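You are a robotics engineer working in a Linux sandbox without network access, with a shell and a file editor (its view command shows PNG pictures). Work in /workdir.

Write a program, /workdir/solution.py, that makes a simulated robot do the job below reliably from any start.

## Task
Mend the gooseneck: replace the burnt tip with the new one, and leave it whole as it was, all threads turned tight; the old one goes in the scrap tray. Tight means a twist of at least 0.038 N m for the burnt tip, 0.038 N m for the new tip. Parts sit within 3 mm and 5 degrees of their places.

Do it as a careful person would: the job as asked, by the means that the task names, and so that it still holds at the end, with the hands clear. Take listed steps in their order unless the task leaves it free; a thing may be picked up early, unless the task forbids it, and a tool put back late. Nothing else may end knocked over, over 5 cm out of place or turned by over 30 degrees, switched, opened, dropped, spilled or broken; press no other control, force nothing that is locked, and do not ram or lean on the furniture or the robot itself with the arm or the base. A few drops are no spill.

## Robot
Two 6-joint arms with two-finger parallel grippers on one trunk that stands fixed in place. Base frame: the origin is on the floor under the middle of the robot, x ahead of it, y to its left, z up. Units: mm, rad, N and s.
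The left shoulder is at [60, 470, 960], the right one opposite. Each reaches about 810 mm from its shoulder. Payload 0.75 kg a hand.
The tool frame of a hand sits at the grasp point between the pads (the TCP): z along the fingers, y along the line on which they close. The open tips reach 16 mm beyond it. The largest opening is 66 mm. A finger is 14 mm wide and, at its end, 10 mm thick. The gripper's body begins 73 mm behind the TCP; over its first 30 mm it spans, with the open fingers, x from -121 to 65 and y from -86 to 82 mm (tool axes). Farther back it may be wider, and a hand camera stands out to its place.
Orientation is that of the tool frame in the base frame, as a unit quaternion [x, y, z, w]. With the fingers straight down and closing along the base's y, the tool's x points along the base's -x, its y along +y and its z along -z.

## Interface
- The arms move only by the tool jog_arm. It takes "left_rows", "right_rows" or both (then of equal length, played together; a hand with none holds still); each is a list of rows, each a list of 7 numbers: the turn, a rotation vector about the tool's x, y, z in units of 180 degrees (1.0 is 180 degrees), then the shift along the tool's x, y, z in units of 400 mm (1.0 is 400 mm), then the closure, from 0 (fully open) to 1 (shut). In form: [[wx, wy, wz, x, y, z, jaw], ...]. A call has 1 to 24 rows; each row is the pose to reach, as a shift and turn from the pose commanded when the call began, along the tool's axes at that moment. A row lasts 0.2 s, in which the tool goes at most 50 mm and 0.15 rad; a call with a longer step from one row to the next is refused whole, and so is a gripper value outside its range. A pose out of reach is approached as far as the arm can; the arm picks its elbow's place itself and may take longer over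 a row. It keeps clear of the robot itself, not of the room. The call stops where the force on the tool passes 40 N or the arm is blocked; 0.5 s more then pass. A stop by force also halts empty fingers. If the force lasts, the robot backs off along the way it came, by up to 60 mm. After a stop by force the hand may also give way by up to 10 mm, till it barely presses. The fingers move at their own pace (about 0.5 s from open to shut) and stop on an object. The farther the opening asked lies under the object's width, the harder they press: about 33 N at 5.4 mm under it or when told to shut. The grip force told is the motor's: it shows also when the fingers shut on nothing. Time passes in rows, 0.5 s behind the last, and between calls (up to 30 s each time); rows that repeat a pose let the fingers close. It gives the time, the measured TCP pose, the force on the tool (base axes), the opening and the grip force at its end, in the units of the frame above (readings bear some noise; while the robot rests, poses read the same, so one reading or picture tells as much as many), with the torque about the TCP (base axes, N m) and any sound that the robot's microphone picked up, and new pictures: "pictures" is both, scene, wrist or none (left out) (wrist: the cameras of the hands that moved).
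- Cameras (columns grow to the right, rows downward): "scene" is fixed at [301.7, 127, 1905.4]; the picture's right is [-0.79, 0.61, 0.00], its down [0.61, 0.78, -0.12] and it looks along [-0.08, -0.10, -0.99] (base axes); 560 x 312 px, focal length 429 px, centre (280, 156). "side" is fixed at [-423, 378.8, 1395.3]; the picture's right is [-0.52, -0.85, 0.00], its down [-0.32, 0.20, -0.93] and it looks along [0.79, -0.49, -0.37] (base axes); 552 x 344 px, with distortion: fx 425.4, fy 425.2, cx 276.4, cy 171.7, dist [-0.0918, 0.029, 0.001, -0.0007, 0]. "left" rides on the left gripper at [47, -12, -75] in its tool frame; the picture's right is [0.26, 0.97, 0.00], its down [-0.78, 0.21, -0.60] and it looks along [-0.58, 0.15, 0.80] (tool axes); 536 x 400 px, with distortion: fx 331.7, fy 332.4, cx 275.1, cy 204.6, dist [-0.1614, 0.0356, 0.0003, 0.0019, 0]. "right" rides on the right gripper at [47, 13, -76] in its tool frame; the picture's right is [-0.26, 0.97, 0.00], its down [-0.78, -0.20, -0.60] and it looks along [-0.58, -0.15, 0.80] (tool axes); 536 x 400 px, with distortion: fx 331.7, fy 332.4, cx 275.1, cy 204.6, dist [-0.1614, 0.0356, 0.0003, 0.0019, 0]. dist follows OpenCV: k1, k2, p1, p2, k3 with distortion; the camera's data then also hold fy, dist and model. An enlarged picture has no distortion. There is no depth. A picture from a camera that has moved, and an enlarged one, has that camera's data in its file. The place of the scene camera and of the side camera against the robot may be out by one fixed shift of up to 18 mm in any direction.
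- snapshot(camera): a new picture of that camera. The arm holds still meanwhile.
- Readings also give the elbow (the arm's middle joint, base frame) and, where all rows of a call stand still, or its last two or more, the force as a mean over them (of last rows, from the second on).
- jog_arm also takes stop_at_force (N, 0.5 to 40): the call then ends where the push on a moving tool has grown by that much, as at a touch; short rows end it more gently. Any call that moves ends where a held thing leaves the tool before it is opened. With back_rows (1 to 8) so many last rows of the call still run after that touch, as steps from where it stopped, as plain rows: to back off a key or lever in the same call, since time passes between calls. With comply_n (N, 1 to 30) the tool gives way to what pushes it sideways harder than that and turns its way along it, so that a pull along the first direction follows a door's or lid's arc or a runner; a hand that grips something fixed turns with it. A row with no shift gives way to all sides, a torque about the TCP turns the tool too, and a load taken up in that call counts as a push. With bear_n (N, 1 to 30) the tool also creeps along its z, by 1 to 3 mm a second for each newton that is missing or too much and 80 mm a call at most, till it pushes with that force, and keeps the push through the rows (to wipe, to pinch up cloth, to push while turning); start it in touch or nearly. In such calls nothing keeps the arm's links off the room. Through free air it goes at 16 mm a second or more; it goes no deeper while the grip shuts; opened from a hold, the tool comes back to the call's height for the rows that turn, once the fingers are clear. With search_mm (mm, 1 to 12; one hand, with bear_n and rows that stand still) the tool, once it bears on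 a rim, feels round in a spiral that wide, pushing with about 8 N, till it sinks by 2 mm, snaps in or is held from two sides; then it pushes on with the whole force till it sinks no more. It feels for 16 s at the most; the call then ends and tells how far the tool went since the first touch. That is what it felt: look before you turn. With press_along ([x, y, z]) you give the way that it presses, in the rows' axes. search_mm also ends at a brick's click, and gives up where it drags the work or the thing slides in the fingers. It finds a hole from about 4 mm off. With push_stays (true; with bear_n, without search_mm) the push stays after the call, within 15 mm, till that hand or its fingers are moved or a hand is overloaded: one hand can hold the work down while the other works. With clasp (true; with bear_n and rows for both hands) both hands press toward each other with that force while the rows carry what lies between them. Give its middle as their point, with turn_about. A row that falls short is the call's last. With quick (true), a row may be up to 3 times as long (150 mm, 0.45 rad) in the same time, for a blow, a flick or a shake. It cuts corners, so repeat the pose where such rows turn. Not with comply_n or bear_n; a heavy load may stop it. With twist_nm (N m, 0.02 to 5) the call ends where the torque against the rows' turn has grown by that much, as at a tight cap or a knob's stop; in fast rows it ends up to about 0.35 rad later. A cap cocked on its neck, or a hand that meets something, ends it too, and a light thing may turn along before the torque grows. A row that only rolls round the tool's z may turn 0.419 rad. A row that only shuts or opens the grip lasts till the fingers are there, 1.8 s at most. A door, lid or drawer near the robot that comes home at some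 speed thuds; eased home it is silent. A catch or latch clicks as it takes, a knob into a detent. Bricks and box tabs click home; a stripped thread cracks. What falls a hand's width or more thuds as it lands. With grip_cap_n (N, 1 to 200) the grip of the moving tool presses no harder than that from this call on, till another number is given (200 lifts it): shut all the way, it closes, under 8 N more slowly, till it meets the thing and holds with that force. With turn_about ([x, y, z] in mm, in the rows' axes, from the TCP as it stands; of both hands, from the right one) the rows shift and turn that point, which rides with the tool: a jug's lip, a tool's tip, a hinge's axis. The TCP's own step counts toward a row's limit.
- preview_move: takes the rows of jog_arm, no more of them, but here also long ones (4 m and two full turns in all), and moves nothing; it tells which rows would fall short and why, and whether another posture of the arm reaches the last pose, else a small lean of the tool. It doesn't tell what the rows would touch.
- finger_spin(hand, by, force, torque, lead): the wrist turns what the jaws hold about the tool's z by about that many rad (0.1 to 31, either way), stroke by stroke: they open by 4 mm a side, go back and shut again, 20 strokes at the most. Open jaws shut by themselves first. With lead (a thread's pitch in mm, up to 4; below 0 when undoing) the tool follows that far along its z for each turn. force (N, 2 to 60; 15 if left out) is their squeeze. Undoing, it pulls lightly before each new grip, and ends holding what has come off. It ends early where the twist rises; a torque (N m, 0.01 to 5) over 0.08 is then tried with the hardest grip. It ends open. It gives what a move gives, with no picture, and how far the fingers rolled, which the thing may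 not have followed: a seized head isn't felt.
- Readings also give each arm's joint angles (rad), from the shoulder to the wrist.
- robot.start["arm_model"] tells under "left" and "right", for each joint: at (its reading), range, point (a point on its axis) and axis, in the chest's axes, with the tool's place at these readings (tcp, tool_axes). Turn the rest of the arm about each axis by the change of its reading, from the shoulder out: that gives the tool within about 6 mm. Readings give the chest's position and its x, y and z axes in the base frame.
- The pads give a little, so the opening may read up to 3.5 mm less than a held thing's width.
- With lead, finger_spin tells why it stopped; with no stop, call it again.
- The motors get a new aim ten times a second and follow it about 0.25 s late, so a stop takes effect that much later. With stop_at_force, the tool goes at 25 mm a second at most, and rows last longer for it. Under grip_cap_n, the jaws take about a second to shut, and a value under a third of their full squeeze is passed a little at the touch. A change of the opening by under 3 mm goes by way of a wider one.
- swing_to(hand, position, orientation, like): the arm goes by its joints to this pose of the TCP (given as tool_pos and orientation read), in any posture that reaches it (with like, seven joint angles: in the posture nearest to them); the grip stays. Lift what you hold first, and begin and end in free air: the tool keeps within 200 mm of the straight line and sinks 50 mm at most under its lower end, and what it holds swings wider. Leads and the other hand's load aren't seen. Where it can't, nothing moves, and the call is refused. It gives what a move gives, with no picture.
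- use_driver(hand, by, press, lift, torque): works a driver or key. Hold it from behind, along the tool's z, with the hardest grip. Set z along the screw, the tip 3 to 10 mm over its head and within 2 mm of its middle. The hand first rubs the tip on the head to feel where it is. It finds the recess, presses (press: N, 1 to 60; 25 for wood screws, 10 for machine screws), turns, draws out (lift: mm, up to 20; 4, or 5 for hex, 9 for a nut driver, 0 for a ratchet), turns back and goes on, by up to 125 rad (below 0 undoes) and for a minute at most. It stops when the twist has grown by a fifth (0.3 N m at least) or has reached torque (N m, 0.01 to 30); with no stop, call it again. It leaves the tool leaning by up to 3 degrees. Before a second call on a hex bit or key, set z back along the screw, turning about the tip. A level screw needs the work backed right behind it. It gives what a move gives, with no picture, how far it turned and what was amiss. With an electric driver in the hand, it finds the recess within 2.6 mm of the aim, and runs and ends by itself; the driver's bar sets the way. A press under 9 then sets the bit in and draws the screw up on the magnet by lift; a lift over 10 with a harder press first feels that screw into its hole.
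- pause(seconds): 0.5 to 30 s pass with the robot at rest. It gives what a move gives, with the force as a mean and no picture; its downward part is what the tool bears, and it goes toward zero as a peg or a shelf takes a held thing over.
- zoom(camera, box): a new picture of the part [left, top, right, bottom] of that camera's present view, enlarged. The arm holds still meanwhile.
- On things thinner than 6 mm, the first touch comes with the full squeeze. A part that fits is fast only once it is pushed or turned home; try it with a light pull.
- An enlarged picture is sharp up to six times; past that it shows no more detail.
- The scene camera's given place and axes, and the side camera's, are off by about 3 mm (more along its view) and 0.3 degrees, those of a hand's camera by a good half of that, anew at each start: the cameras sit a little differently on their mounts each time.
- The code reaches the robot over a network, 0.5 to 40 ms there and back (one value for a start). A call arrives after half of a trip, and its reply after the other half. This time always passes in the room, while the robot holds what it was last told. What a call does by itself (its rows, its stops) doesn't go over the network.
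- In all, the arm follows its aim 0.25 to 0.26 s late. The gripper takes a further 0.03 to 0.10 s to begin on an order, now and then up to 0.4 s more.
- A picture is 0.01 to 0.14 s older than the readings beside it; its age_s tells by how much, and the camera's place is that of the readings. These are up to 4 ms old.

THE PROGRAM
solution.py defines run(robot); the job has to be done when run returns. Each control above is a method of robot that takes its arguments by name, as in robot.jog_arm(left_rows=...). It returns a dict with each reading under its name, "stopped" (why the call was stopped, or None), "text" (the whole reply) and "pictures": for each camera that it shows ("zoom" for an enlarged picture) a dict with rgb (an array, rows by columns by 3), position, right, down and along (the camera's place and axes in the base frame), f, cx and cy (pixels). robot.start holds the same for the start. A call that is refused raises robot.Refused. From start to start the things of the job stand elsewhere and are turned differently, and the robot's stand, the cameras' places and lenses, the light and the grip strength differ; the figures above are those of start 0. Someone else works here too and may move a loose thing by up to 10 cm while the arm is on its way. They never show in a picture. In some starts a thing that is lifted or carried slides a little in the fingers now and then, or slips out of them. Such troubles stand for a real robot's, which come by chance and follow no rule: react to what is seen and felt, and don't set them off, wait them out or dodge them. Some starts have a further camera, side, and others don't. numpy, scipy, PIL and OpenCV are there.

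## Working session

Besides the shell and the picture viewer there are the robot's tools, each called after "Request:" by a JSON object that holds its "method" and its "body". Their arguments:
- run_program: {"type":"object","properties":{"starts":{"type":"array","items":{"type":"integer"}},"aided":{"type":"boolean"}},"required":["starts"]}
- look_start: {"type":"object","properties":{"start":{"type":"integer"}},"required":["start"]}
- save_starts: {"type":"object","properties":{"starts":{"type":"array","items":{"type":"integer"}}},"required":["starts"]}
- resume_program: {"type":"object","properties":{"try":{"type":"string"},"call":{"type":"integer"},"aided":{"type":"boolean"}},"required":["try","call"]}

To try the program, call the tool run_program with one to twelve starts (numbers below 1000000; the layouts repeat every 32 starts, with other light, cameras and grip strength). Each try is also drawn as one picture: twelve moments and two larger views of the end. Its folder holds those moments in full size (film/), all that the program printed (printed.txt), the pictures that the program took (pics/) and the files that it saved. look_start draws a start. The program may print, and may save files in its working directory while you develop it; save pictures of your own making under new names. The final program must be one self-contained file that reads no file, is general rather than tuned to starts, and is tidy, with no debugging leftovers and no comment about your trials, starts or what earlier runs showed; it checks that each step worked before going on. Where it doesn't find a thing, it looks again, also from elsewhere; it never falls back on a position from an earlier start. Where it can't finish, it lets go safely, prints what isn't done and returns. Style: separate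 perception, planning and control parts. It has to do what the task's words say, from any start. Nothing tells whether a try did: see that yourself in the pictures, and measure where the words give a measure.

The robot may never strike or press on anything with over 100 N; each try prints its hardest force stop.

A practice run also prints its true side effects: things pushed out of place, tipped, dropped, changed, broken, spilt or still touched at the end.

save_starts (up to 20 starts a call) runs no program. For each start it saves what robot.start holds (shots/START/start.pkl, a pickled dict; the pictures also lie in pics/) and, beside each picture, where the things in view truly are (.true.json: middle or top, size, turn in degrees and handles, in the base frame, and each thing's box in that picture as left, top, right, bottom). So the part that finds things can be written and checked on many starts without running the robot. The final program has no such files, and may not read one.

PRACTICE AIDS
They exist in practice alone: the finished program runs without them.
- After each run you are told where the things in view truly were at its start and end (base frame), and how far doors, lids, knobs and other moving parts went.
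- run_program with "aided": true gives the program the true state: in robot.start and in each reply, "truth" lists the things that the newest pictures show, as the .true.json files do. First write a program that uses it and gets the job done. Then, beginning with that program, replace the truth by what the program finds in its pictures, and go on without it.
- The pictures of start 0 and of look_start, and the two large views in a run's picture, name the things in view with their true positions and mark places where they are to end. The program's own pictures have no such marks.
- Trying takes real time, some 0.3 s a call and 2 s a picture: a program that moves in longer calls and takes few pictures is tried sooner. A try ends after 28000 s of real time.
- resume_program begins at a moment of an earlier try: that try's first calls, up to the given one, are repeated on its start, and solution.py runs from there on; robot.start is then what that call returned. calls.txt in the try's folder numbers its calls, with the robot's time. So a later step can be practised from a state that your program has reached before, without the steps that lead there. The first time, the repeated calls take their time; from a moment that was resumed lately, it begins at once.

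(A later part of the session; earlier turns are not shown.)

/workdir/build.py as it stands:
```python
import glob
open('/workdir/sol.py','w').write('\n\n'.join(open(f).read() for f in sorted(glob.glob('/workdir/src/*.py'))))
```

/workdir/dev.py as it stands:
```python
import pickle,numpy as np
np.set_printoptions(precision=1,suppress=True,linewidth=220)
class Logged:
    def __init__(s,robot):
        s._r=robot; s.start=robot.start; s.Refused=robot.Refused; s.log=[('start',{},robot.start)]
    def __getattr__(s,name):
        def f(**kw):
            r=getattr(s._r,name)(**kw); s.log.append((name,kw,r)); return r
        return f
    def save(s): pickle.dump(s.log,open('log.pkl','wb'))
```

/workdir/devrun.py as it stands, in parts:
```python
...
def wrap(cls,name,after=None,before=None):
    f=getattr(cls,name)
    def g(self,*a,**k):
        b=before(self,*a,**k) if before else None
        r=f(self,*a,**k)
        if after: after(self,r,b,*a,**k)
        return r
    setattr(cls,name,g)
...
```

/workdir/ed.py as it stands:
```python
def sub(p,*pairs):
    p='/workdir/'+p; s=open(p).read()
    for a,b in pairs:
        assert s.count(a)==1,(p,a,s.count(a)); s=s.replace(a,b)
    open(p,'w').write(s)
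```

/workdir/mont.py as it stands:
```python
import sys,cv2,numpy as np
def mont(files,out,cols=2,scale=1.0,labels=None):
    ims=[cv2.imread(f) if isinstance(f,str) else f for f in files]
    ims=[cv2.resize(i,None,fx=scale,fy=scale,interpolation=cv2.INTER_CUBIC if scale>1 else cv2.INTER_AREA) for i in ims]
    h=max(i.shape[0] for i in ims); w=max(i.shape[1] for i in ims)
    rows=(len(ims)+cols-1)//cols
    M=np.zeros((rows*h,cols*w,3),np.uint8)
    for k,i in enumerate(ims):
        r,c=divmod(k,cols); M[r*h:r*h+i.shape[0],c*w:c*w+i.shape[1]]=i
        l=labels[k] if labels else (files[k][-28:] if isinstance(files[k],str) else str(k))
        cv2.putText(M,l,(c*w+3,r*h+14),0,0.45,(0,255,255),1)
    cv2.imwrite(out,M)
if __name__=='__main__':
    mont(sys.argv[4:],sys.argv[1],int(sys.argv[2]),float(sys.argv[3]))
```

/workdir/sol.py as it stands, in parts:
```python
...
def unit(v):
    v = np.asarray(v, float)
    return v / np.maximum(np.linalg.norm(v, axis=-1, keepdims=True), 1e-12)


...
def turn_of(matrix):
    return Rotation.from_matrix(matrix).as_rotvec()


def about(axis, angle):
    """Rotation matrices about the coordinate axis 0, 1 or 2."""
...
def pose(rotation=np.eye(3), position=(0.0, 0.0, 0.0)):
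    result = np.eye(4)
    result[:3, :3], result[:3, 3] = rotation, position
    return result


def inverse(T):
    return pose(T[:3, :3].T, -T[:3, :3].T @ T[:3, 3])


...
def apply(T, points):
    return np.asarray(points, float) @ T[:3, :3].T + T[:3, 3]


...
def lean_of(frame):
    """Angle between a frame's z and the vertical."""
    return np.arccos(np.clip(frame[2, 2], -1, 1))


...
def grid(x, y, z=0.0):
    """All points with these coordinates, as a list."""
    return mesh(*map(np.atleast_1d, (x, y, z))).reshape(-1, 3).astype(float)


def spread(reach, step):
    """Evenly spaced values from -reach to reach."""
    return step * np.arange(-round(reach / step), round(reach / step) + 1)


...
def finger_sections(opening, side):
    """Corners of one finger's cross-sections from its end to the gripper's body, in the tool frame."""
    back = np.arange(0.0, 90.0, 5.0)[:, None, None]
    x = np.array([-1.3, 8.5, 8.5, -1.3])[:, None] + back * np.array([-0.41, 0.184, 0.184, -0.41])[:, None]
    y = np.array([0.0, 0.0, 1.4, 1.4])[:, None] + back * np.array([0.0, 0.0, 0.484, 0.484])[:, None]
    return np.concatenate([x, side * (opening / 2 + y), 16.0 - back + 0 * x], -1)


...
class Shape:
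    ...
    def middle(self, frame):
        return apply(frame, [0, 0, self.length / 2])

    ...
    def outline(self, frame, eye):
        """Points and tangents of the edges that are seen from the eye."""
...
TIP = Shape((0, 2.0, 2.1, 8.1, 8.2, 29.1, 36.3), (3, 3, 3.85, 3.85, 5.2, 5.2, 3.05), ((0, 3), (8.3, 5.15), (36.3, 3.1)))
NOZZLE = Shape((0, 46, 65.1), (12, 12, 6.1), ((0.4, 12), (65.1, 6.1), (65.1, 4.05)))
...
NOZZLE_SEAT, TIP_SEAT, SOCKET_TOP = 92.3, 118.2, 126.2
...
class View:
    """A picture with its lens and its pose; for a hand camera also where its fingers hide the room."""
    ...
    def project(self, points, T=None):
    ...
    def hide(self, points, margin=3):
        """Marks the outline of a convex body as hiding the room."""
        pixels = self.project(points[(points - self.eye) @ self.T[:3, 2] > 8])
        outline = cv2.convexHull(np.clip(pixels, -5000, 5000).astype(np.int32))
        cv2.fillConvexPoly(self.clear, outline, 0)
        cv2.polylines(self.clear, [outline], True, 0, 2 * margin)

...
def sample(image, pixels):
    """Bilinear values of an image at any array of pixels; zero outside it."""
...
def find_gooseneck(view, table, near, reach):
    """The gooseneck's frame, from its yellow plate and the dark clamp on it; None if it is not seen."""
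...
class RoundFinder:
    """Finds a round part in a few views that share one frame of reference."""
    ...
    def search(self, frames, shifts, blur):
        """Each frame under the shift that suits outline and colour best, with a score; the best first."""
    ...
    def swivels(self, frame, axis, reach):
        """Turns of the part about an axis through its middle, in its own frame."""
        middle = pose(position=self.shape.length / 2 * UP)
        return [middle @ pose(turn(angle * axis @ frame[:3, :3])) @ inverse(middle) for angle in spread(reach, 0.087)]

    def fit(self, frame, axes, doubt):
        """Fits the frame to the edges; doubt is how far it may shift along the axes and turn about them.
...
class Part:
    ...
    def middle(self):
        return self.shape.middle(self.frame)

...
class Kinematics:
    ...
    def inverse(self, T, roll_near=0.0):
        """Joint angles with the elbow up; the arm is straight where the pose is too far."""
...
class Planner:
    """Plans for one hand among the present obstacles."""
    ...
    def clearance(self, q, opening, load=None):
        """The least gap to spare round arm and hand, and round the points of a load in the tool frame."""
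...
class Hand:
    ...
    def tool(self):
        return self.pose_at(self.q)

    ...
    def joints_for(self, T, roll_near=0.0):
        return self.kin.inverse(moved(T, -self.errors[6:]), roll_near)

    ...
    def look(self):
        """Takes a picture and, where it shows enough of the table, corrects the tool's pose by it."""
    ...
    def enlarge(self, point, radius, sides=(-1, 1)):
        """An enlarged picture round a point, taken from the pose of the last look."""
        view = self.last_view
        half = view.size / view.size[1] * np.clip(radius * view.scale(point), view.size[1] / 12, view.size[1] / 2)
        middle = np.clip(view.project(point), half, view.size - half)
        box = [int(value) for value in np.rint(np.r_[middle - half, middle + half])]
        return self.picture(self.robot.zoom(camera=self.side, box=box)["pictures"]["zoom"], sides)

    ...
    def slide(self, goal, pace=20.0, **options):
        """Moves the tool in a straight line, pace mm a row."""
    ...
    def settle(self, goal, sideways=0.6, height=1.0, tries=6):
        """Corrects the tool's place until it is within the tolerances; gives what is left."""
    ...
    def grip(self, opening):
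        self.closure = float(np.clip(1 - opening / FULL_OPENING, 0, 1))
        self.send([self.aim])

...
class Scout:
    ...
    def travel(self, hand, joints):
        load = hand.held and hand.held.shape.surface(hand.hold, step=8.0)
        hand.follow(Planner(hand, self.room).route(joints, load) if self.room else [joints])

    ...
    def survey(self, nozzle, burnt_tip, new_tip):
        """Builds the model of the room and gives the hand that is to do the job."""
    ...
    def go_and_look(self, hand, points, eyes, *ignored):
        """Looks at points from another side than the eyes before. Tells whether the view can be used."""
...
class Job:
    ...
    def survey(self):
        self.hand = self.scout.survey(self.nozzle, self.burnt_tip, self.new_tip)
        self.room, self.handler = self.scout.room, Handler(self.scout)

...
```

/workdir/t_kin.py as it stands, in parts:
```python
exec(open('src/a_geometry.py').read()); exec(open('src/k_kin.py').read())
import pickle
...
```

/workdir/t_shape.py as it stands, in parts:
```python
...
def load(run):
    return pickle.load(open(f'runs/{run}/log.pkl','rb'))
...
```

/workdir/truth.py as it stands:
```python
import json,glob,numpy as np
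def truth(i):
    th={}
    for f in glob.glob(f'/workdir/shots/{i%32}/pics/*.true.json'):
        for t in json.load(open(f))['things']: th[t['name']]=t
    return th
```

```bash
cd /workdir; cat >> devrun.py <<'E'
# ---- records for offline work on the fitter
REC=[]
def pc(h,v,b,picture,sides=(-1,1)): v.src=dict(picture=picture,tool=h.tool,opening=h.opening,mount=h.mount,sides=sides,T=v.T)
wrap(Hand,'picture',pc)
def rec(kind,part,views,**k):
    tr={}
    for n,kw,rep in S['robot'].log[-6:]:
        for t in rep.get('truth') or []: tr[t['name']]=t
    REC.append(dict(kind=kind,part=part.name,views=[v.src for v in views],truth=tr,call=len(S['robot'].log)-1,**k))
LAST=[]
def fi(f,r,b,views,*a):
    if all(hasattr(v,'src') for v in views): LAST.append(views)
wrap(RoundFinder,'__init__',fi)
def recwrap(name,kind,getpart,before):
    def bf(s,*a,**k): LAST.clear(); return before(s,*a,**k)
    def af(s,r,b,*a,**k):
        for vs in LAST: rec(kind,getpart(*a),vs,table=s.table,G=s.room.gooseneck,result=r,**b)
    wrap(Scout,name,af,bf)
recwrap('check_hold','hold',lambda h:h.held,lambda s,h:dict(hold=h.hold))
recwrap('confirm','confirm',lambda h,p:p,lambda s,h,p:dict(frame=p.frame))
recwrap('measure','measure',lambda p,m:p,lambda s,p,m:dict(middle=m))
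recwrap('find_on_neck','neck',lambda h,p:p,lambda s,h,p,reach=3:dict(reach=reach))
_run=run
def run(robot):
    REC.clear(); _run(robot); pickle.dump(REC,open('rec.pkl','wb'))
E
cat > replay.py <<'E'
import sys,os,pickle; sys.path.insert(0,'/workdir')
import devrun
class Fake:
    class Refused(Exception): pass
    def __init__(s,log): s.log=log; s.k=0; s.start=log[0][2]
    def __getattr__(s,name):
        def f(**kw):
            s.k+=1; n,k0,rep=s.log[s.k]
            if n!=name: raise SystemExit('diverged at %d'%s.k)
            return rep
        return f
d='/workdir/runs/'+sys.argv[1]; log=pickle.load(open(d+'/log.pkl','rb')); os.makedirs('/tmp/rp',exist_ok=True); os.chdir('/tmp/rp')
devrun.Logged.save=lambda s:None
devrun.run(Fake(log)); os.replace('rec.pkl',d+'/rec.pkl'); print(sys.argv[1],len(devrun.REC),len(devrun.S['robot'].log),len(log))
E
for s in 64 70 74 80 81 89; do python3 replay.py 020_start$s 2>&1 | tail -1; done; df -h /workdir | tail -1; du -sh runs
```

```text
020_start64 9 133 133
020_start70 23 268 268
020_start74 40 381 381
020_start80 9 138 138
020_start81 23 204 204
020_start89 35 393 393
/dev/vda        252G  2.9G   79G   4% /
1.1G	runs
```

```bash
cd /workdir; python3 - <<'E'
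import pickle,glob,re,numpy as np
for d in sorted(glob.glob('runs/020_*'))+['runs/019_start5']:
    log=pickle.load(open(d+'/log.pkl','rb')); o=[]
    for l in open(d+'/trace.txt'):
        m=re.match(r'\s*(\d+) +\S+ free (\w+) (\S+)',l)
        if m:
            k=int(m[1])-(m[2]=='False'); side='right' if 'right_rows' in log[k][1] else 'left'
            o.append('%s%s/%.0f(%.0f)'%(m[2][0],m[3],log[k][2][side+'_wrist_force'][2],log[k-1][2][side+'_wrist_force'][2]))
    print(d[-2:],*o)
E
```

```text
64 F0.4/-3(2) F0.2/-6(7) F-0.7/-5(6) F0.4/-4(3) T5.3/-3(-4)
70 F1.2/-21(1) F2.1/-22(0) F2.1/-22(1) F1.2/-23(1) T8.3/-2(1) F2.1/-22(9)
74 F1.1/-21(2) T3.6/-22(0) F2.1/-24(1) F0.6/-24(-0) T8.5/-3(0) T8.2/-3(2) T9.1/-3(1) T9.4/-3(3) T7.8/-4(1) T8.2/-4(4) T7.7/-4(-1) T8.4/-4(15) T8.5/-3(1)
80 F0.9/-4(-0) F-0.2/-3(7) F-0.4/-3(0) F0.0/-9(9) F3.0/-4(-0) T3.5/-4(3)
81 F1.2/-20(-0) F2.7/-21(1) F1.5/-22(3) F1.2/-23(3) T7.8/-3(4)
89 F0.6/-8(6) F-0.4/-8(-1) F0.0/-8(3) F0.8/-3(0) T4.8/-4(4) F-0.8/-10(-3)
t5 F1.8/-22(1) F0.9/-23(1) F0.9/-19(0) F0.4/-24(3) T5.4/-4(-1) F0.7/-23(9)
```

```bash
cd /workdir; cp solution.py old/stub.py; cat > solution.py <<'E'
import sys; sys.path.insert(0,'/workdir')
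from sol import *
np.set_printoptions(precision=1,suppress=True,linewidth=220)
def run(robot):
    j=Job(robot); j.survey(); h=j.hand; room=j.room; G=room.gooseneck.copy(); G[2,3]=room.table.z
    views=[]
    for k in range(2):
        j.scout.go_and_look(h,apply(G,[[-72,60,8]]),[v.eye for v in views]); views.append(h.enlarge(apply(G,[-72,60,8]),60))
        f=find_gooseneck(h.last_view,room.table,G[:3,3],40); print('plate',None if f is None else (inverse(G)@f)[:3,3], None if f is None else turn_of((inverse(G)@f)[:3,:3])*57.3)
    h.grip(0)
    for name,spin,z in (('y',0,5.5),('y',0,1.5),('+x',np.pi/2,5.5),('-x',-np.pi/2,5.5)):
        R=G[:3,:3]@about(2,np.pi/2+spin)@about(1,np.pi)
        T=lambda x,zz:pose(R,apply(G,[x,60,zz+16]))
        q=h.joints_for(T(-92,60)); print(name,'toolx in G',G[:3,:3].T@R[:,0],q,Planner(h,room).clearance(h.joints_for(T(-92,z)),0))
        j.scout.travel(h,q); h.look(); h.slide(T(-92,15)); h.look(); h.settle(T(-90,z),height=0.6)
        for x in (-84,-78,-72,-66,-60):
            h.slide(T(x,z),pace=2.0,rest=False); v=h.look()
            p=apply(inverse(G),apply(h.tool,[0,0,16])); print(x,v.aligned,'end at',p+[72,0,0],G[:3,:3].T@h.force)
        h.slide(T(-92,z+3)); h.slide(T(-92,60))
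E
python3 -c "
from truth import truth
for i in range(32):
    t=truth(i); print(i,t['push-on nozzle']['centre'][:2],t['new tip']['centre'][:2],t.get('scrap tray',{}).get('centre',[0,0])[:2],end=' | ')"
```

```text
0 [350.0, 0.0] [254.0, 51.0] [374.0, 188.0] | 1 [350.0, -200.0] [415.0, -130.0] [0, 0] | 2 [350.0, -50.0] [263.0, -142.0] [427.0, 115.0] | 3 [400.0, -100.0] [297.0, -89.0] [438.0, 112.0] | 4 [350.0, -100.0] [463.0, 30.0] [393.0, 112.0] | 5 [350.0, -100.0] [439.0, -168.0] [416.0, 105.0] | 6 [350.0, -150.0] [260.0, -92.0] [452.0, -187.0] | 7 [350.0, -200.0] [453.0, -152.0] [419.0, -74.0] | 8 [400.0, 50.0] [347.0, -25.0] [511.0, 195.0] | 9 [350.0, 100.0] [413.0, 59.0] [449.0, 176.0] | 10 [400.0, -250.0] [370.0, -218.0] [0, 0] | 11 [350.0, -100.0] [402.0, -12.0] [290.0, 116.0] | 12 [350.0, 100.0] [264.0, 26.0] [441.0, 152.0] | 13 [350.0, -100.0] [473.0, -131.0] [440.0, 2.0] | 14 [350.0, -200.0] [435.0, -134.0] [366.0, -18.0] | 15 [350.0, -100.0] [430.0, -173.0] [423.0, 102.0] | 16 [400.0, -50.0] [502.0, -118.0] [444.0, 160.0] | 17 [350.0, -150.0] [346.0, -203.0] [444.0, -40.0] | 18 [350.0, -100.0] [247.0, -57.0] [310.0, 136.0] | 19 [400.0, -150.0] [493.0, -147.0] [488.0, -44.0] | 20 [350.0, -100.0] [434.0, -118.0] [399.0, 98.0] | 21 [400.0, -150.0] [492.0, -34.0] [378.0, 64.0] | 22 [350.0, -100.0] [403.0, -113.0] [328.0, 138.0] | 23 [400.0, -250.0] [502.0, -200.0] [365.0, -10.0] | 24 [350.0, -100.0] [285.0, -172.0] [396.0, 100.0] | 25 [350.0, -50.0] [339.0, 89.0] [446.0, 93.0] | 26 [350.0, -100.0] [456.0, -95.0] [420.0, 90.0] | 27 [400.0, -250.0] [454.0, -182.0] [397.0, -79.0] | 28 [350.0, -100.0] [455.0, -169.0] [416.0, 78.0] | 29 [350.0, 0.0] [449.0, -74.0] [326.0, 190.0] | 30 [350.0, -200.0] [411.0, -222.0] [441.0, -107.0] | 31 [350.0, -50.0] [307.0, -41.0] [304.0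, 174.0] | 
```

Request:
{"method": "run_program", "body": {"starts": [45], "aided": true}}

```text
start 45: the program ran to its end; ended at 141 s after 109 calls; force stops 0; side effects: none; picture: runs/021_start45/film.png
truly, at the start (base frame, mm): new tip middle [473.0, -131.0, 868.0], turned -50.0 degrees; push-on nozzle middle [350.0, -100.0, 975.0], turned -90.0 degrees; scrap top [440.0, 1.0, 854.0], turned -90.0 degrees; scrap tray middle [440.0, 1.0, 862.0], turned -90.0 degrees; wire brush middle [560.0, -50.0, 870.0], turned -85.0 degrees; steel test strip middle [580.0, 360.0, 853.0], turned -87.0 degrees
truly, at the end (base frame, mm): new tip middle [473.0, -131.0, 868.0], turned -50.0 degrees; push-on nozzle middle [350.0, -100.0, 975.0], turned -90.0 degrees; scrap top [440.0, 1.0, 854.0], turned -90.0 degrees; scrap tray middle [440.0, 1.0, 862.0], turned -90.0 degrees; wire brush middle [560.0, -50.0, 870.0], turned -85.0 degrees; steel test strip middle [575.0, 200.0, 853.0], turned -95.0 degrees; steel test strip middle [580.0, 360.0, 853.0], turned -87.0 degrees
truly, parts that move: torch trigger slides from 0 (shut) to 3 (open) mm: -0 at the start, -0 to -0 on the way, -0 at the end
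plate [-9.5 -2.6  0. ] [0. 0. 0.]
plate [-52.5  81.9   0. ] [  -0.    -0.  -178.6]
y toolx in G [-0. -1. -0.] [ 1.1  0.5  1.4  0.   1.3 -0.5] 5.200000000000114
-84 False end at [-12.4  61.    4.3] [-3.2 -5.1  0.4]
-78 False end at [-9.6 61.2  4. ] [-4.4 -7.2  0.3]
-72 False end at [-9.2 61.1  3.3] [-8.2 -9.5  1.6]
-66 False end at [-9.1 62.2  3. ] [-10.8 -12.8   2.9]
-60 False end at [-9.2 63.9  2.4] [-14.2 -15.9   4.4]
y toolx in G [-0. -1. -0.] [ 1.1  0.5  1.4  0.   1.3 -0.5] 1.1999999999998863
-84 False end at [-13.1  58.8  -0.5] [-2.9 -5.4 -0.2]
-78 False end at [-8.9 60.4 -0.4] [-5.  -7.4  1.8]
-72 False end at [-9.5 60.5 -0.9] [ -9.3 -11.5   4.7]
-66 False end at [-9.2 60.6 -0.9] [-11.3 -12.6   9.3]
-60 False end at [-9.2 61.1 -0.4] [-17.6 -21.7  10.4]
+x toolx in G [ 1. -0. -0.] [ 1.1  0.5  1.4  0.   1.3 -2. ] 5.200000000000114
-84 False end at [-12.8  60.7   4.1] [-3.7 -6.4  0.8]
-78 False end at [-7.2 61.1  4. ] [-2.7 -6.2 -0.4]
-72 False end at [-7.  62.   3.7] [-5.6 -7.6  0.5]
-66 False end at [-6.7 63.5  3.8] [-7.8 -6.2  2.2]
-60 False end at [-6.5 63.6  3.2] [-10.4  -8.7   2.4]
-x toolx in G [-1. -0. -0.] [ 1.1  0.5  1.4 -0.   1.3  1.1] 5.2000000000002276
-84 False end at [-11.8  59.4   4.1] [-3.6 -6.2  0.2]
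-78 False end at [-7.  60.3  3.2] [-3.9 -5.8 -0.2]
-72 False end at [-7.1 61.4  2.9] [-6.7 -7.8  1.2]
-66 False end at [-6.8 62.   1.3] [ -9.3 -10.5   1.2]
-60 False end at [-6.4 63.8  1.9] [-12.9 -13.3   3. ]
```

```bash
cd /workdir; cp old/stub.py solution.py; python3 - <<'E'
from ed import sub
sub('src/a_geometry.py',("back * np.array([0.0, 0.0, 0.484, 0.484])[:, None]","back * np.array([0.113, 0.113, 0.484, 0.484])[:, None]"))
E
python3 build.py; cat > t_r.py <<'E'
from sol import *
import pickle,glob,mont,time,sys
np.set_printoptions(precision=1,suppress=True,linewidth=200)
from truth import truth
KIND={'nozzle':(NOZZLE,steel,'push-on nozzle',NOZZLE_SEAT),'burnt tip':(TIP,soot,'burnt tip',TIP_SEAT),'new tip':(TIP,copper,'new tip',TIP_SEAT)}
def views(r):
    out=[]
    for s in r['views']:
        v=View(s['picture'],s['T'])
        for side in s['sides']: v.hide(apply(s['tool'],finger_sections(s['opening'],side).reshape(-1,3)))
        out.append(v)
    return out
def recs(kind,pat='0[2-9]*'):
    for p in sorted(glob.glob(f'runs/{pat}/rec.pkl')):
        R=pickle.load(open(p,'rb')); st=int(p.split('start')[1].split('/')[0]); G0=np.array(truth(st%32)['push-on nozzle']['centre'][:2])
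        Gs=[r['G'] for r in R if r['kind']!='neck'] or [R[-1]['G']]
        for r in R:
            if r['kind']!=kind: continue
            r['name']='%d_%d'%(st,r['call']); r['off']=np.r_[Gs[-1][:2,3]-G0,r['table'].z-850]
            t=r['truth'].get(KIND[r['part']][2]); r['true']=None if t is None else np.array(t['centre'])+r['off']; r['tilt']=t and t['tilt']
            yield r
def draw(v,shape,Fs,name):
    im=v.rgb[...,::-1].astype(np.uint8).copy(); im[...,0][v.clear<.5]=110
    for F,col in zip(Fs,((0,255,0),(255,0,255))):
        if F is None: continue
        for p in v.project(shape.outline(F,v.eye)[0]): cv2.circle(im,(int(p[0]*16),int(p[1]*16)),14,col,-1,cv2.LINE_AA,4)
    cv2.imwrite(f'v/r/{name}.jpg',im)
E
mkdir -p v/r; cat > t_hold.py <<'E'
from t_r import *
for r in recs('hold'):
    shape,col,_,_=KIND[r['part']]; vs=views(r); tool=r['views'][0]['tool']; t0=time.time()
    finder=RoundFinder(vs,shape,col)
    frame, shifts = tool @ r['hold'], grid(spread(5, 1), 0, spread(9, 1)) @ tool[:3, :3].T
    frames = [frame @ swivel for swivel in finder.swivels(frame, tool[:3, 1], 0.35)]
    fits = [finder.fit(start, tool[:3, :3], [3, 0.2, 3, 0.01, 0.1, 0.01]) for start in [frame] + [found for _, found in finder.search(frames, shifts, 0.5)[:2]]]
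    F,q=max(fits,key=lambda f:f[1]); draw(vs[0],shape,[F],r['name'])
    e=(shape.middle(F)-r['true'])@tool[:3,:3]; e0=(shape.middle(frame)-r['true'])@tool[:3,:3]
    print(r['name'],r['part'][:3],'q%.2f'%q,e,'tilt %.1f/%d'%(np.degrees(lean_of(F)),r['tilt']),'prior',e0 if np.linalg.norm(e0)>2 else '', '<<<' if np.linalg.norm(e)>2.2 else '')
E
python3 t_hold.py
```

```text
64_36 noz q0.96 [-0.5  0.  -0.2] tilt 2.6/2 prior  
64_40 noz q0.92 [ 1.4 -0.8  0.3] tilt 1.1/1 prior  
64_43 noz q0.96 [ 0.7 -0.8  0.1] tilt 0.5/0 prior  
64_107 bur q0.83 [-1.6  0.9  0.8] tilt 8.9/8 prior  
64_122 bur q0.69 [1.5 0.3 1.5] tilt 12.6/8 prior [2.1 0.2 3.1] 
64_125 bur q0.77 [ 1.3 -0.3  0.6] tilt 4.0/4 prior [ 1.8 -0.1  4.6] 
70_33 noz q0.93 [-0.4 -0.3  0.3] tilt 0.5/1 prior  
70_37 noz q0.95 [-0.7 -0.8  0.4] tilt 0.5/0 prior  
70_40 noz q0.95 [-0.4 -1.4  0.3] tilt 0.7/1 prior  
70_43 noz q0.94 [-0.6 -0.6  0.5] tilt 0.3/0 prior  
70_98 bur q0.69 [-1.4  1.   2.4] tilt 2.2/0 prior [ 1.1  1.5 -6.9] <<<
70_102 bur q0.90 [-0.7 -0.3  0.4] tilt 27.4/26 prior  
70_137 new q0.80 [-1.4 -1.1  3.8] tilt 1.1/1 prior [-1.7 -0.9  3.6] <<<
70_140 new q0.77 [-0.4 -2.1  4.6] tilt 0.7/1 prior [-0.4 -2.1  4.8] <<<
70_161 new q0.88 [-0.5  0.9  0.1] tilt 0.2/1 prior  
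70_164 new q0.88 [-0.6  0.4  1. ] tilt 0.3/0 prior  
70_243 noz q0.90 [-0.3 -0.7  0.2] tilt 0.4/0 prior  
70_246 noz q0.88 [-0.2 -0.9  0.3] tilt 0.1/0 prior  
70_251 noz q0.89 [ 0.  -1.1  0.6] tilt 0.2/0 prior  
74_32 noz q0.94 [-0.3 -0.2  0.4] tilt 1.9/2 prior  
74_36 noz q0.86 [ 0.8 -0.3  0.3] tilt 0.4/0 prior  
74_39 noz q0.90 [ 0.6 -1.   0.7] tilt 0.2/0 prior  
74_115 bur q0.88 [-1.1 -0.2  0.6] tilt 0.3/0 prior [-0.7  0.1 -2.6] 
74_119 bur q0.83 [ 0.7 -0.4 -1.1] tilt 26.6/25 prior  
74_144 new q0.88 [-0.5 -0.5  1.3] tilt 0.8/0 prior [-0.4  0.   2.3] 
74_147 new q0.93 [-0.3 -0.1  1. ] tilt 1.0/1 prior  
74_168 new q0.68 [-0.3  0.5  3.1] tilt 5.1/1 prior  <<<
74_171 new q0.61 [-3.6 -1.   1.9] tilt 8.8/1 prior [-1.9 -0.2  7.5] <<<
74_182 new q0.49 [-2.2 -0.   2.2] tilt 6.4/0 prior [-0.1  0.   7.2] <<<
74_193 new q0.69 [-3.9 -1.2  3.1] tilt 5.1/1 prior [-0.7 -0.3  9. ] <<<
74_204 new q0.65 [ 0.7 -0.1  1.9] tilt 3.2/0 prior [-1.2 -0.   9.7] 
74_218 new q0.54 [-3.9 -0.6 13.5] tilt 6.9/6 prior [-1.7 -0.7 20. ] <<<
74_221 new q0.75 [ 1.3 -0.3  0.5] tilt 0.8/4 prior [-4.4 -0.4 13.5] 
74_224 new q0.86 [ 1.1 -0.2 -0.4] tilt 3.4/2 prior  
74_227 new q0.95 [-0.6 -1.   0.5] tilt 3.9/3 prior  
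74_245 new q0.68 [-1.9  0.4  2.7] tilt 2.1/1 prior  <<<
74_248 new q0.86 [-0.3  0.1  0.2] tilt 1.0/0 prior [-2.4  0.3  7.1] 
74_258 new q0.51 [-1.3  0.1  1.7] tilt 2.6/0 prior [-1.4  0.1  9.8] 
74_272 new q0.94 [-0.9 -0.3  0.4] tilt 1.0/0 prior [-1.7  0.   3.7] 
74_281 new q0.76 [0.2 0.1 0.6] tilt 2.7/0 prior [-1.9  0.1  2.6] 
74_296 new q0.78 [ 1.2  0.  -0.6] tilt 9.9/12 prior [ 4.   0.2 12.8] 
74_299 new q0.82 [ 1.1  0.3 -1. ] tilt 3.0/2 prior  
74_302 new q0.88 [ 1.8 -0.1 -0.8] tilt 0.7/3 prior [ 2.  -0.1 -0.9] 
74_327 new q0.90 [-0.2  0.   0.1] tilt 0.1/1 prior  
74_333 new q0.82 [ 0.3 -1.  -0.8] tilt 13.9/15 prior [ 0.4 -0.9  6.8] 
74_336 new q0.78 [ 0.3 -0.1 -0.9] tilt 14.5/15 prior [-1.  -0.6 10.3] 
80_34 noz q0.95 [-0.1 -0.6  0.1] tilt 2.0/2 prior  
80_38 noz q0.96 [ 0.5 -0.2  0.4] tilt 0.7/0 prior  
80_41 noz q0.96 [0.5 0.3 0.8] tilt 0.8/1 prior  
80_108 bur q0.83 [-1.5 -0.5  1.7] tilt 4.5/3 prior [ 0.5 -0.1 -3.3] <<<
80_124 bur q0.86 [-0.9 -0.4  1.8] tilt 1.2/1 prior  
80_127 bur q0.71 [-0.1 -0.2  1.3] tilt 0.2/1 prior  
81_60 noz q0.87 [0.  0.3 0.5] tilt 0.4/1 prior  
81_64 noz q0.89 [-0.6  0.1  0.2] tilt 0.5/0 prior  
81_67 noz q0.92 [ 0.3 -0.1  0.6] tilt 0.6/0 prior  
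81_120 bur q0.65 [-1.3  0.2  1.6] tilt 1.9/0 prior [ 0.1  0.6 -3.6] 
81_124 bur q0.71 [ 0.4  0.3 -3.1] tilt 27.7/25 prior  <<<
81_127 bur q0.75 [ 1.5  1.  -2.3] tilt 18.7/16 prior [0.7 0.8 2.4] <<<
81_130 bur q0.62 [0.3 0.5 4.2] tilt 25.2/12 prior [0.3 0.5 4.1] <<<
81_175 bur q0.77 [-30.2  11.8 -53.9] tilt 48.6/90 prior [-29.8  11.9 -54.3] <<<
81_183 bur q0.78 [-29.6  14.4 -52.6] tilt 47.6/90 prior [-29.3  14.5 -53.5] <<<
89_48 noz q0.94 [-1.  -0.3  0.2] tilt 1.4/2 prior  
89_147 bur q0.57 [-2.4 -0.8  6. ] tilt 3.0/0 prior [ 0.5 -0.1 -4.6] <<<
89_151 bur q0.83 [-1.7 -3.1  0.8] tilt 47.2/46 prior [-3.4 -3.3  1.7] <<<
89_154 bur q0.85 [-2.7 -2.8  0.5] tilt 46.4/45 prior [-3.6 -3.1  2.2] <<<
89_182 new q0.75 [-0.5  1.5  0.6] tilt 2.4/0 prior [ 0.5  1.7 -3.3] 
89_185 new q0.66 [0.2 0.8 0.8] tilt 0.5/3 prior  
89_188 new q0.64 [-0.7  1.4  1.5] tilt 0.3/3 prior [-0.7  1.5  1.5] 
89_213 new q0.83 [-1.2  0.1  2. ] tilt 2.7/2 prior  <<<
89_216 new q0.69 [ 1.  -0.2 -1.9] tilt 18.9/20 prior [ 1.9 -0.4  8.2] 
89_219 new q0.57 [ 1.7 -0.1 17.6] tilt 16.9/21 prior [ 1.4 -0.1  8.6] <<<
89_260 new q0.85 [-0.2 -0.2  0.7] tilt 88.6/88 prior  
89_263 new q0.84 [-1.2  0.6  1.2] tilt 87.8/90 prior  
89_288 new q0.75 [-3.  -0.1  1.9] tilt 1.8/3 prior [-2.4 -0.1  1. ] <<<
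89_291 new q0.74 [-3.1 -0.3  1.1] tilt 1.6/3 prior [-2.6 -0.1 -0.1] <<<
89_314 new q0.80 [-1.  -0.4  3.5] tilt 2.7/1 prior  <<<
89_317 new q0.84 [ 0.4 -0.   1.1] tilt 0.4/0 prior  
```

```bash
cd /workdir/v/r; python3 ../../mont.py ../a.png 3 0.85 74_168.jpg 74_171.jpg 74_182.jpg 74_245.jpg 70_140.jpg 89_314.jpg 89_147.jpg 81_124.jpg 89_188.jpg
```

```text
(no output)
```

View /workdir/v/a.png

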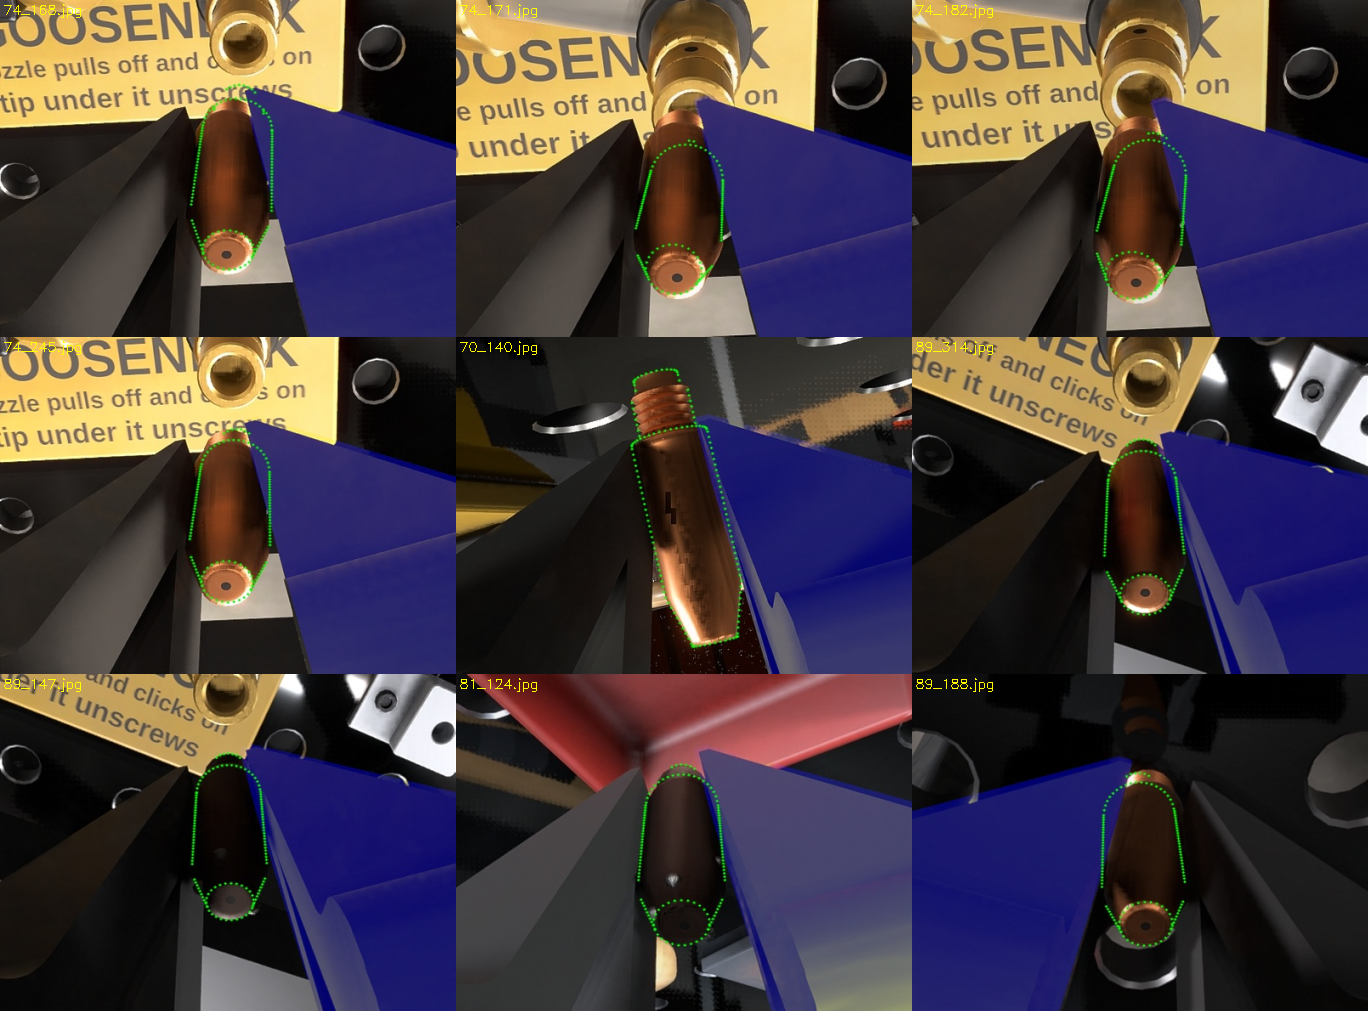

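```bash
cd /workdir; cat > t_nose.py <<'E'
from t_r import *
want={'70_140':0,'74_147':0,'89_260':0,'74_327':1,'70_161':1,'74_272':1,'70_102':1,'74_115':1,'64_107':1}; ims=[]
for r in recs('hold'):
    if r['name'] not in want: continue
    shape,col,_,_=KIND[r['part']]; vs=views(r); v=vs[0]; tool=r['views'][0]['tool']
    finder=RoundFinder(vs,shape,col)
    frame, shifts = tool @ r['hold'], grid(spread(5, 1), 0, spread(9, 1)) @ tool[:3, :3].T
    frames = [frame @ swivel for swivel in finder.swivels(frame, tool[:3, 1], 0.35)]
    F,q=max([finder.fit(start, tool[:3, :3], [3, 0.2, 3, 0.01, 0.1, 0.01]) for start in [frame] + [found for _, found in finder.search(frames, shifts, 0.5)[:2]]],key=lambda f:f[1])
    ax=F[:3,2]; top=apply(F,[0,0,36.3]); side=unit(np.cross(ax,v.eye-top)); s=np.arange(-7,7,1/30)
    b=np.cross(ax,side) if want[r['name']] else -ax
    P=top+s[None,:,None]*side+(s[:,None,None]+(0 if want[r['name']] else 5))*b
    im=np.clip(sample(v.rgb,v.project(P))*(1.2 if r['part'][0]=='n' else 2.2),0,255)[...,::-1].astype(np.uint8).copy()
    for i in range(0,420,30):
        for j in range(0,420,30): cv2.circle(im,(i,j),1,(0,255,0) if (i,j)!=(210,210 if want[r['name']] else 60) else (0,0,255),-1)
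    cv2.imwrite(f'v/r/n{r["name"]}.png',im); ims.append(f'v/r/n{r["name"]}.png')
import os; os.system('python3 mont.py v/a.png 3 0.9 '+' '.join(ims))
E
python3 t_nose.py
```

```text
(no output)
```

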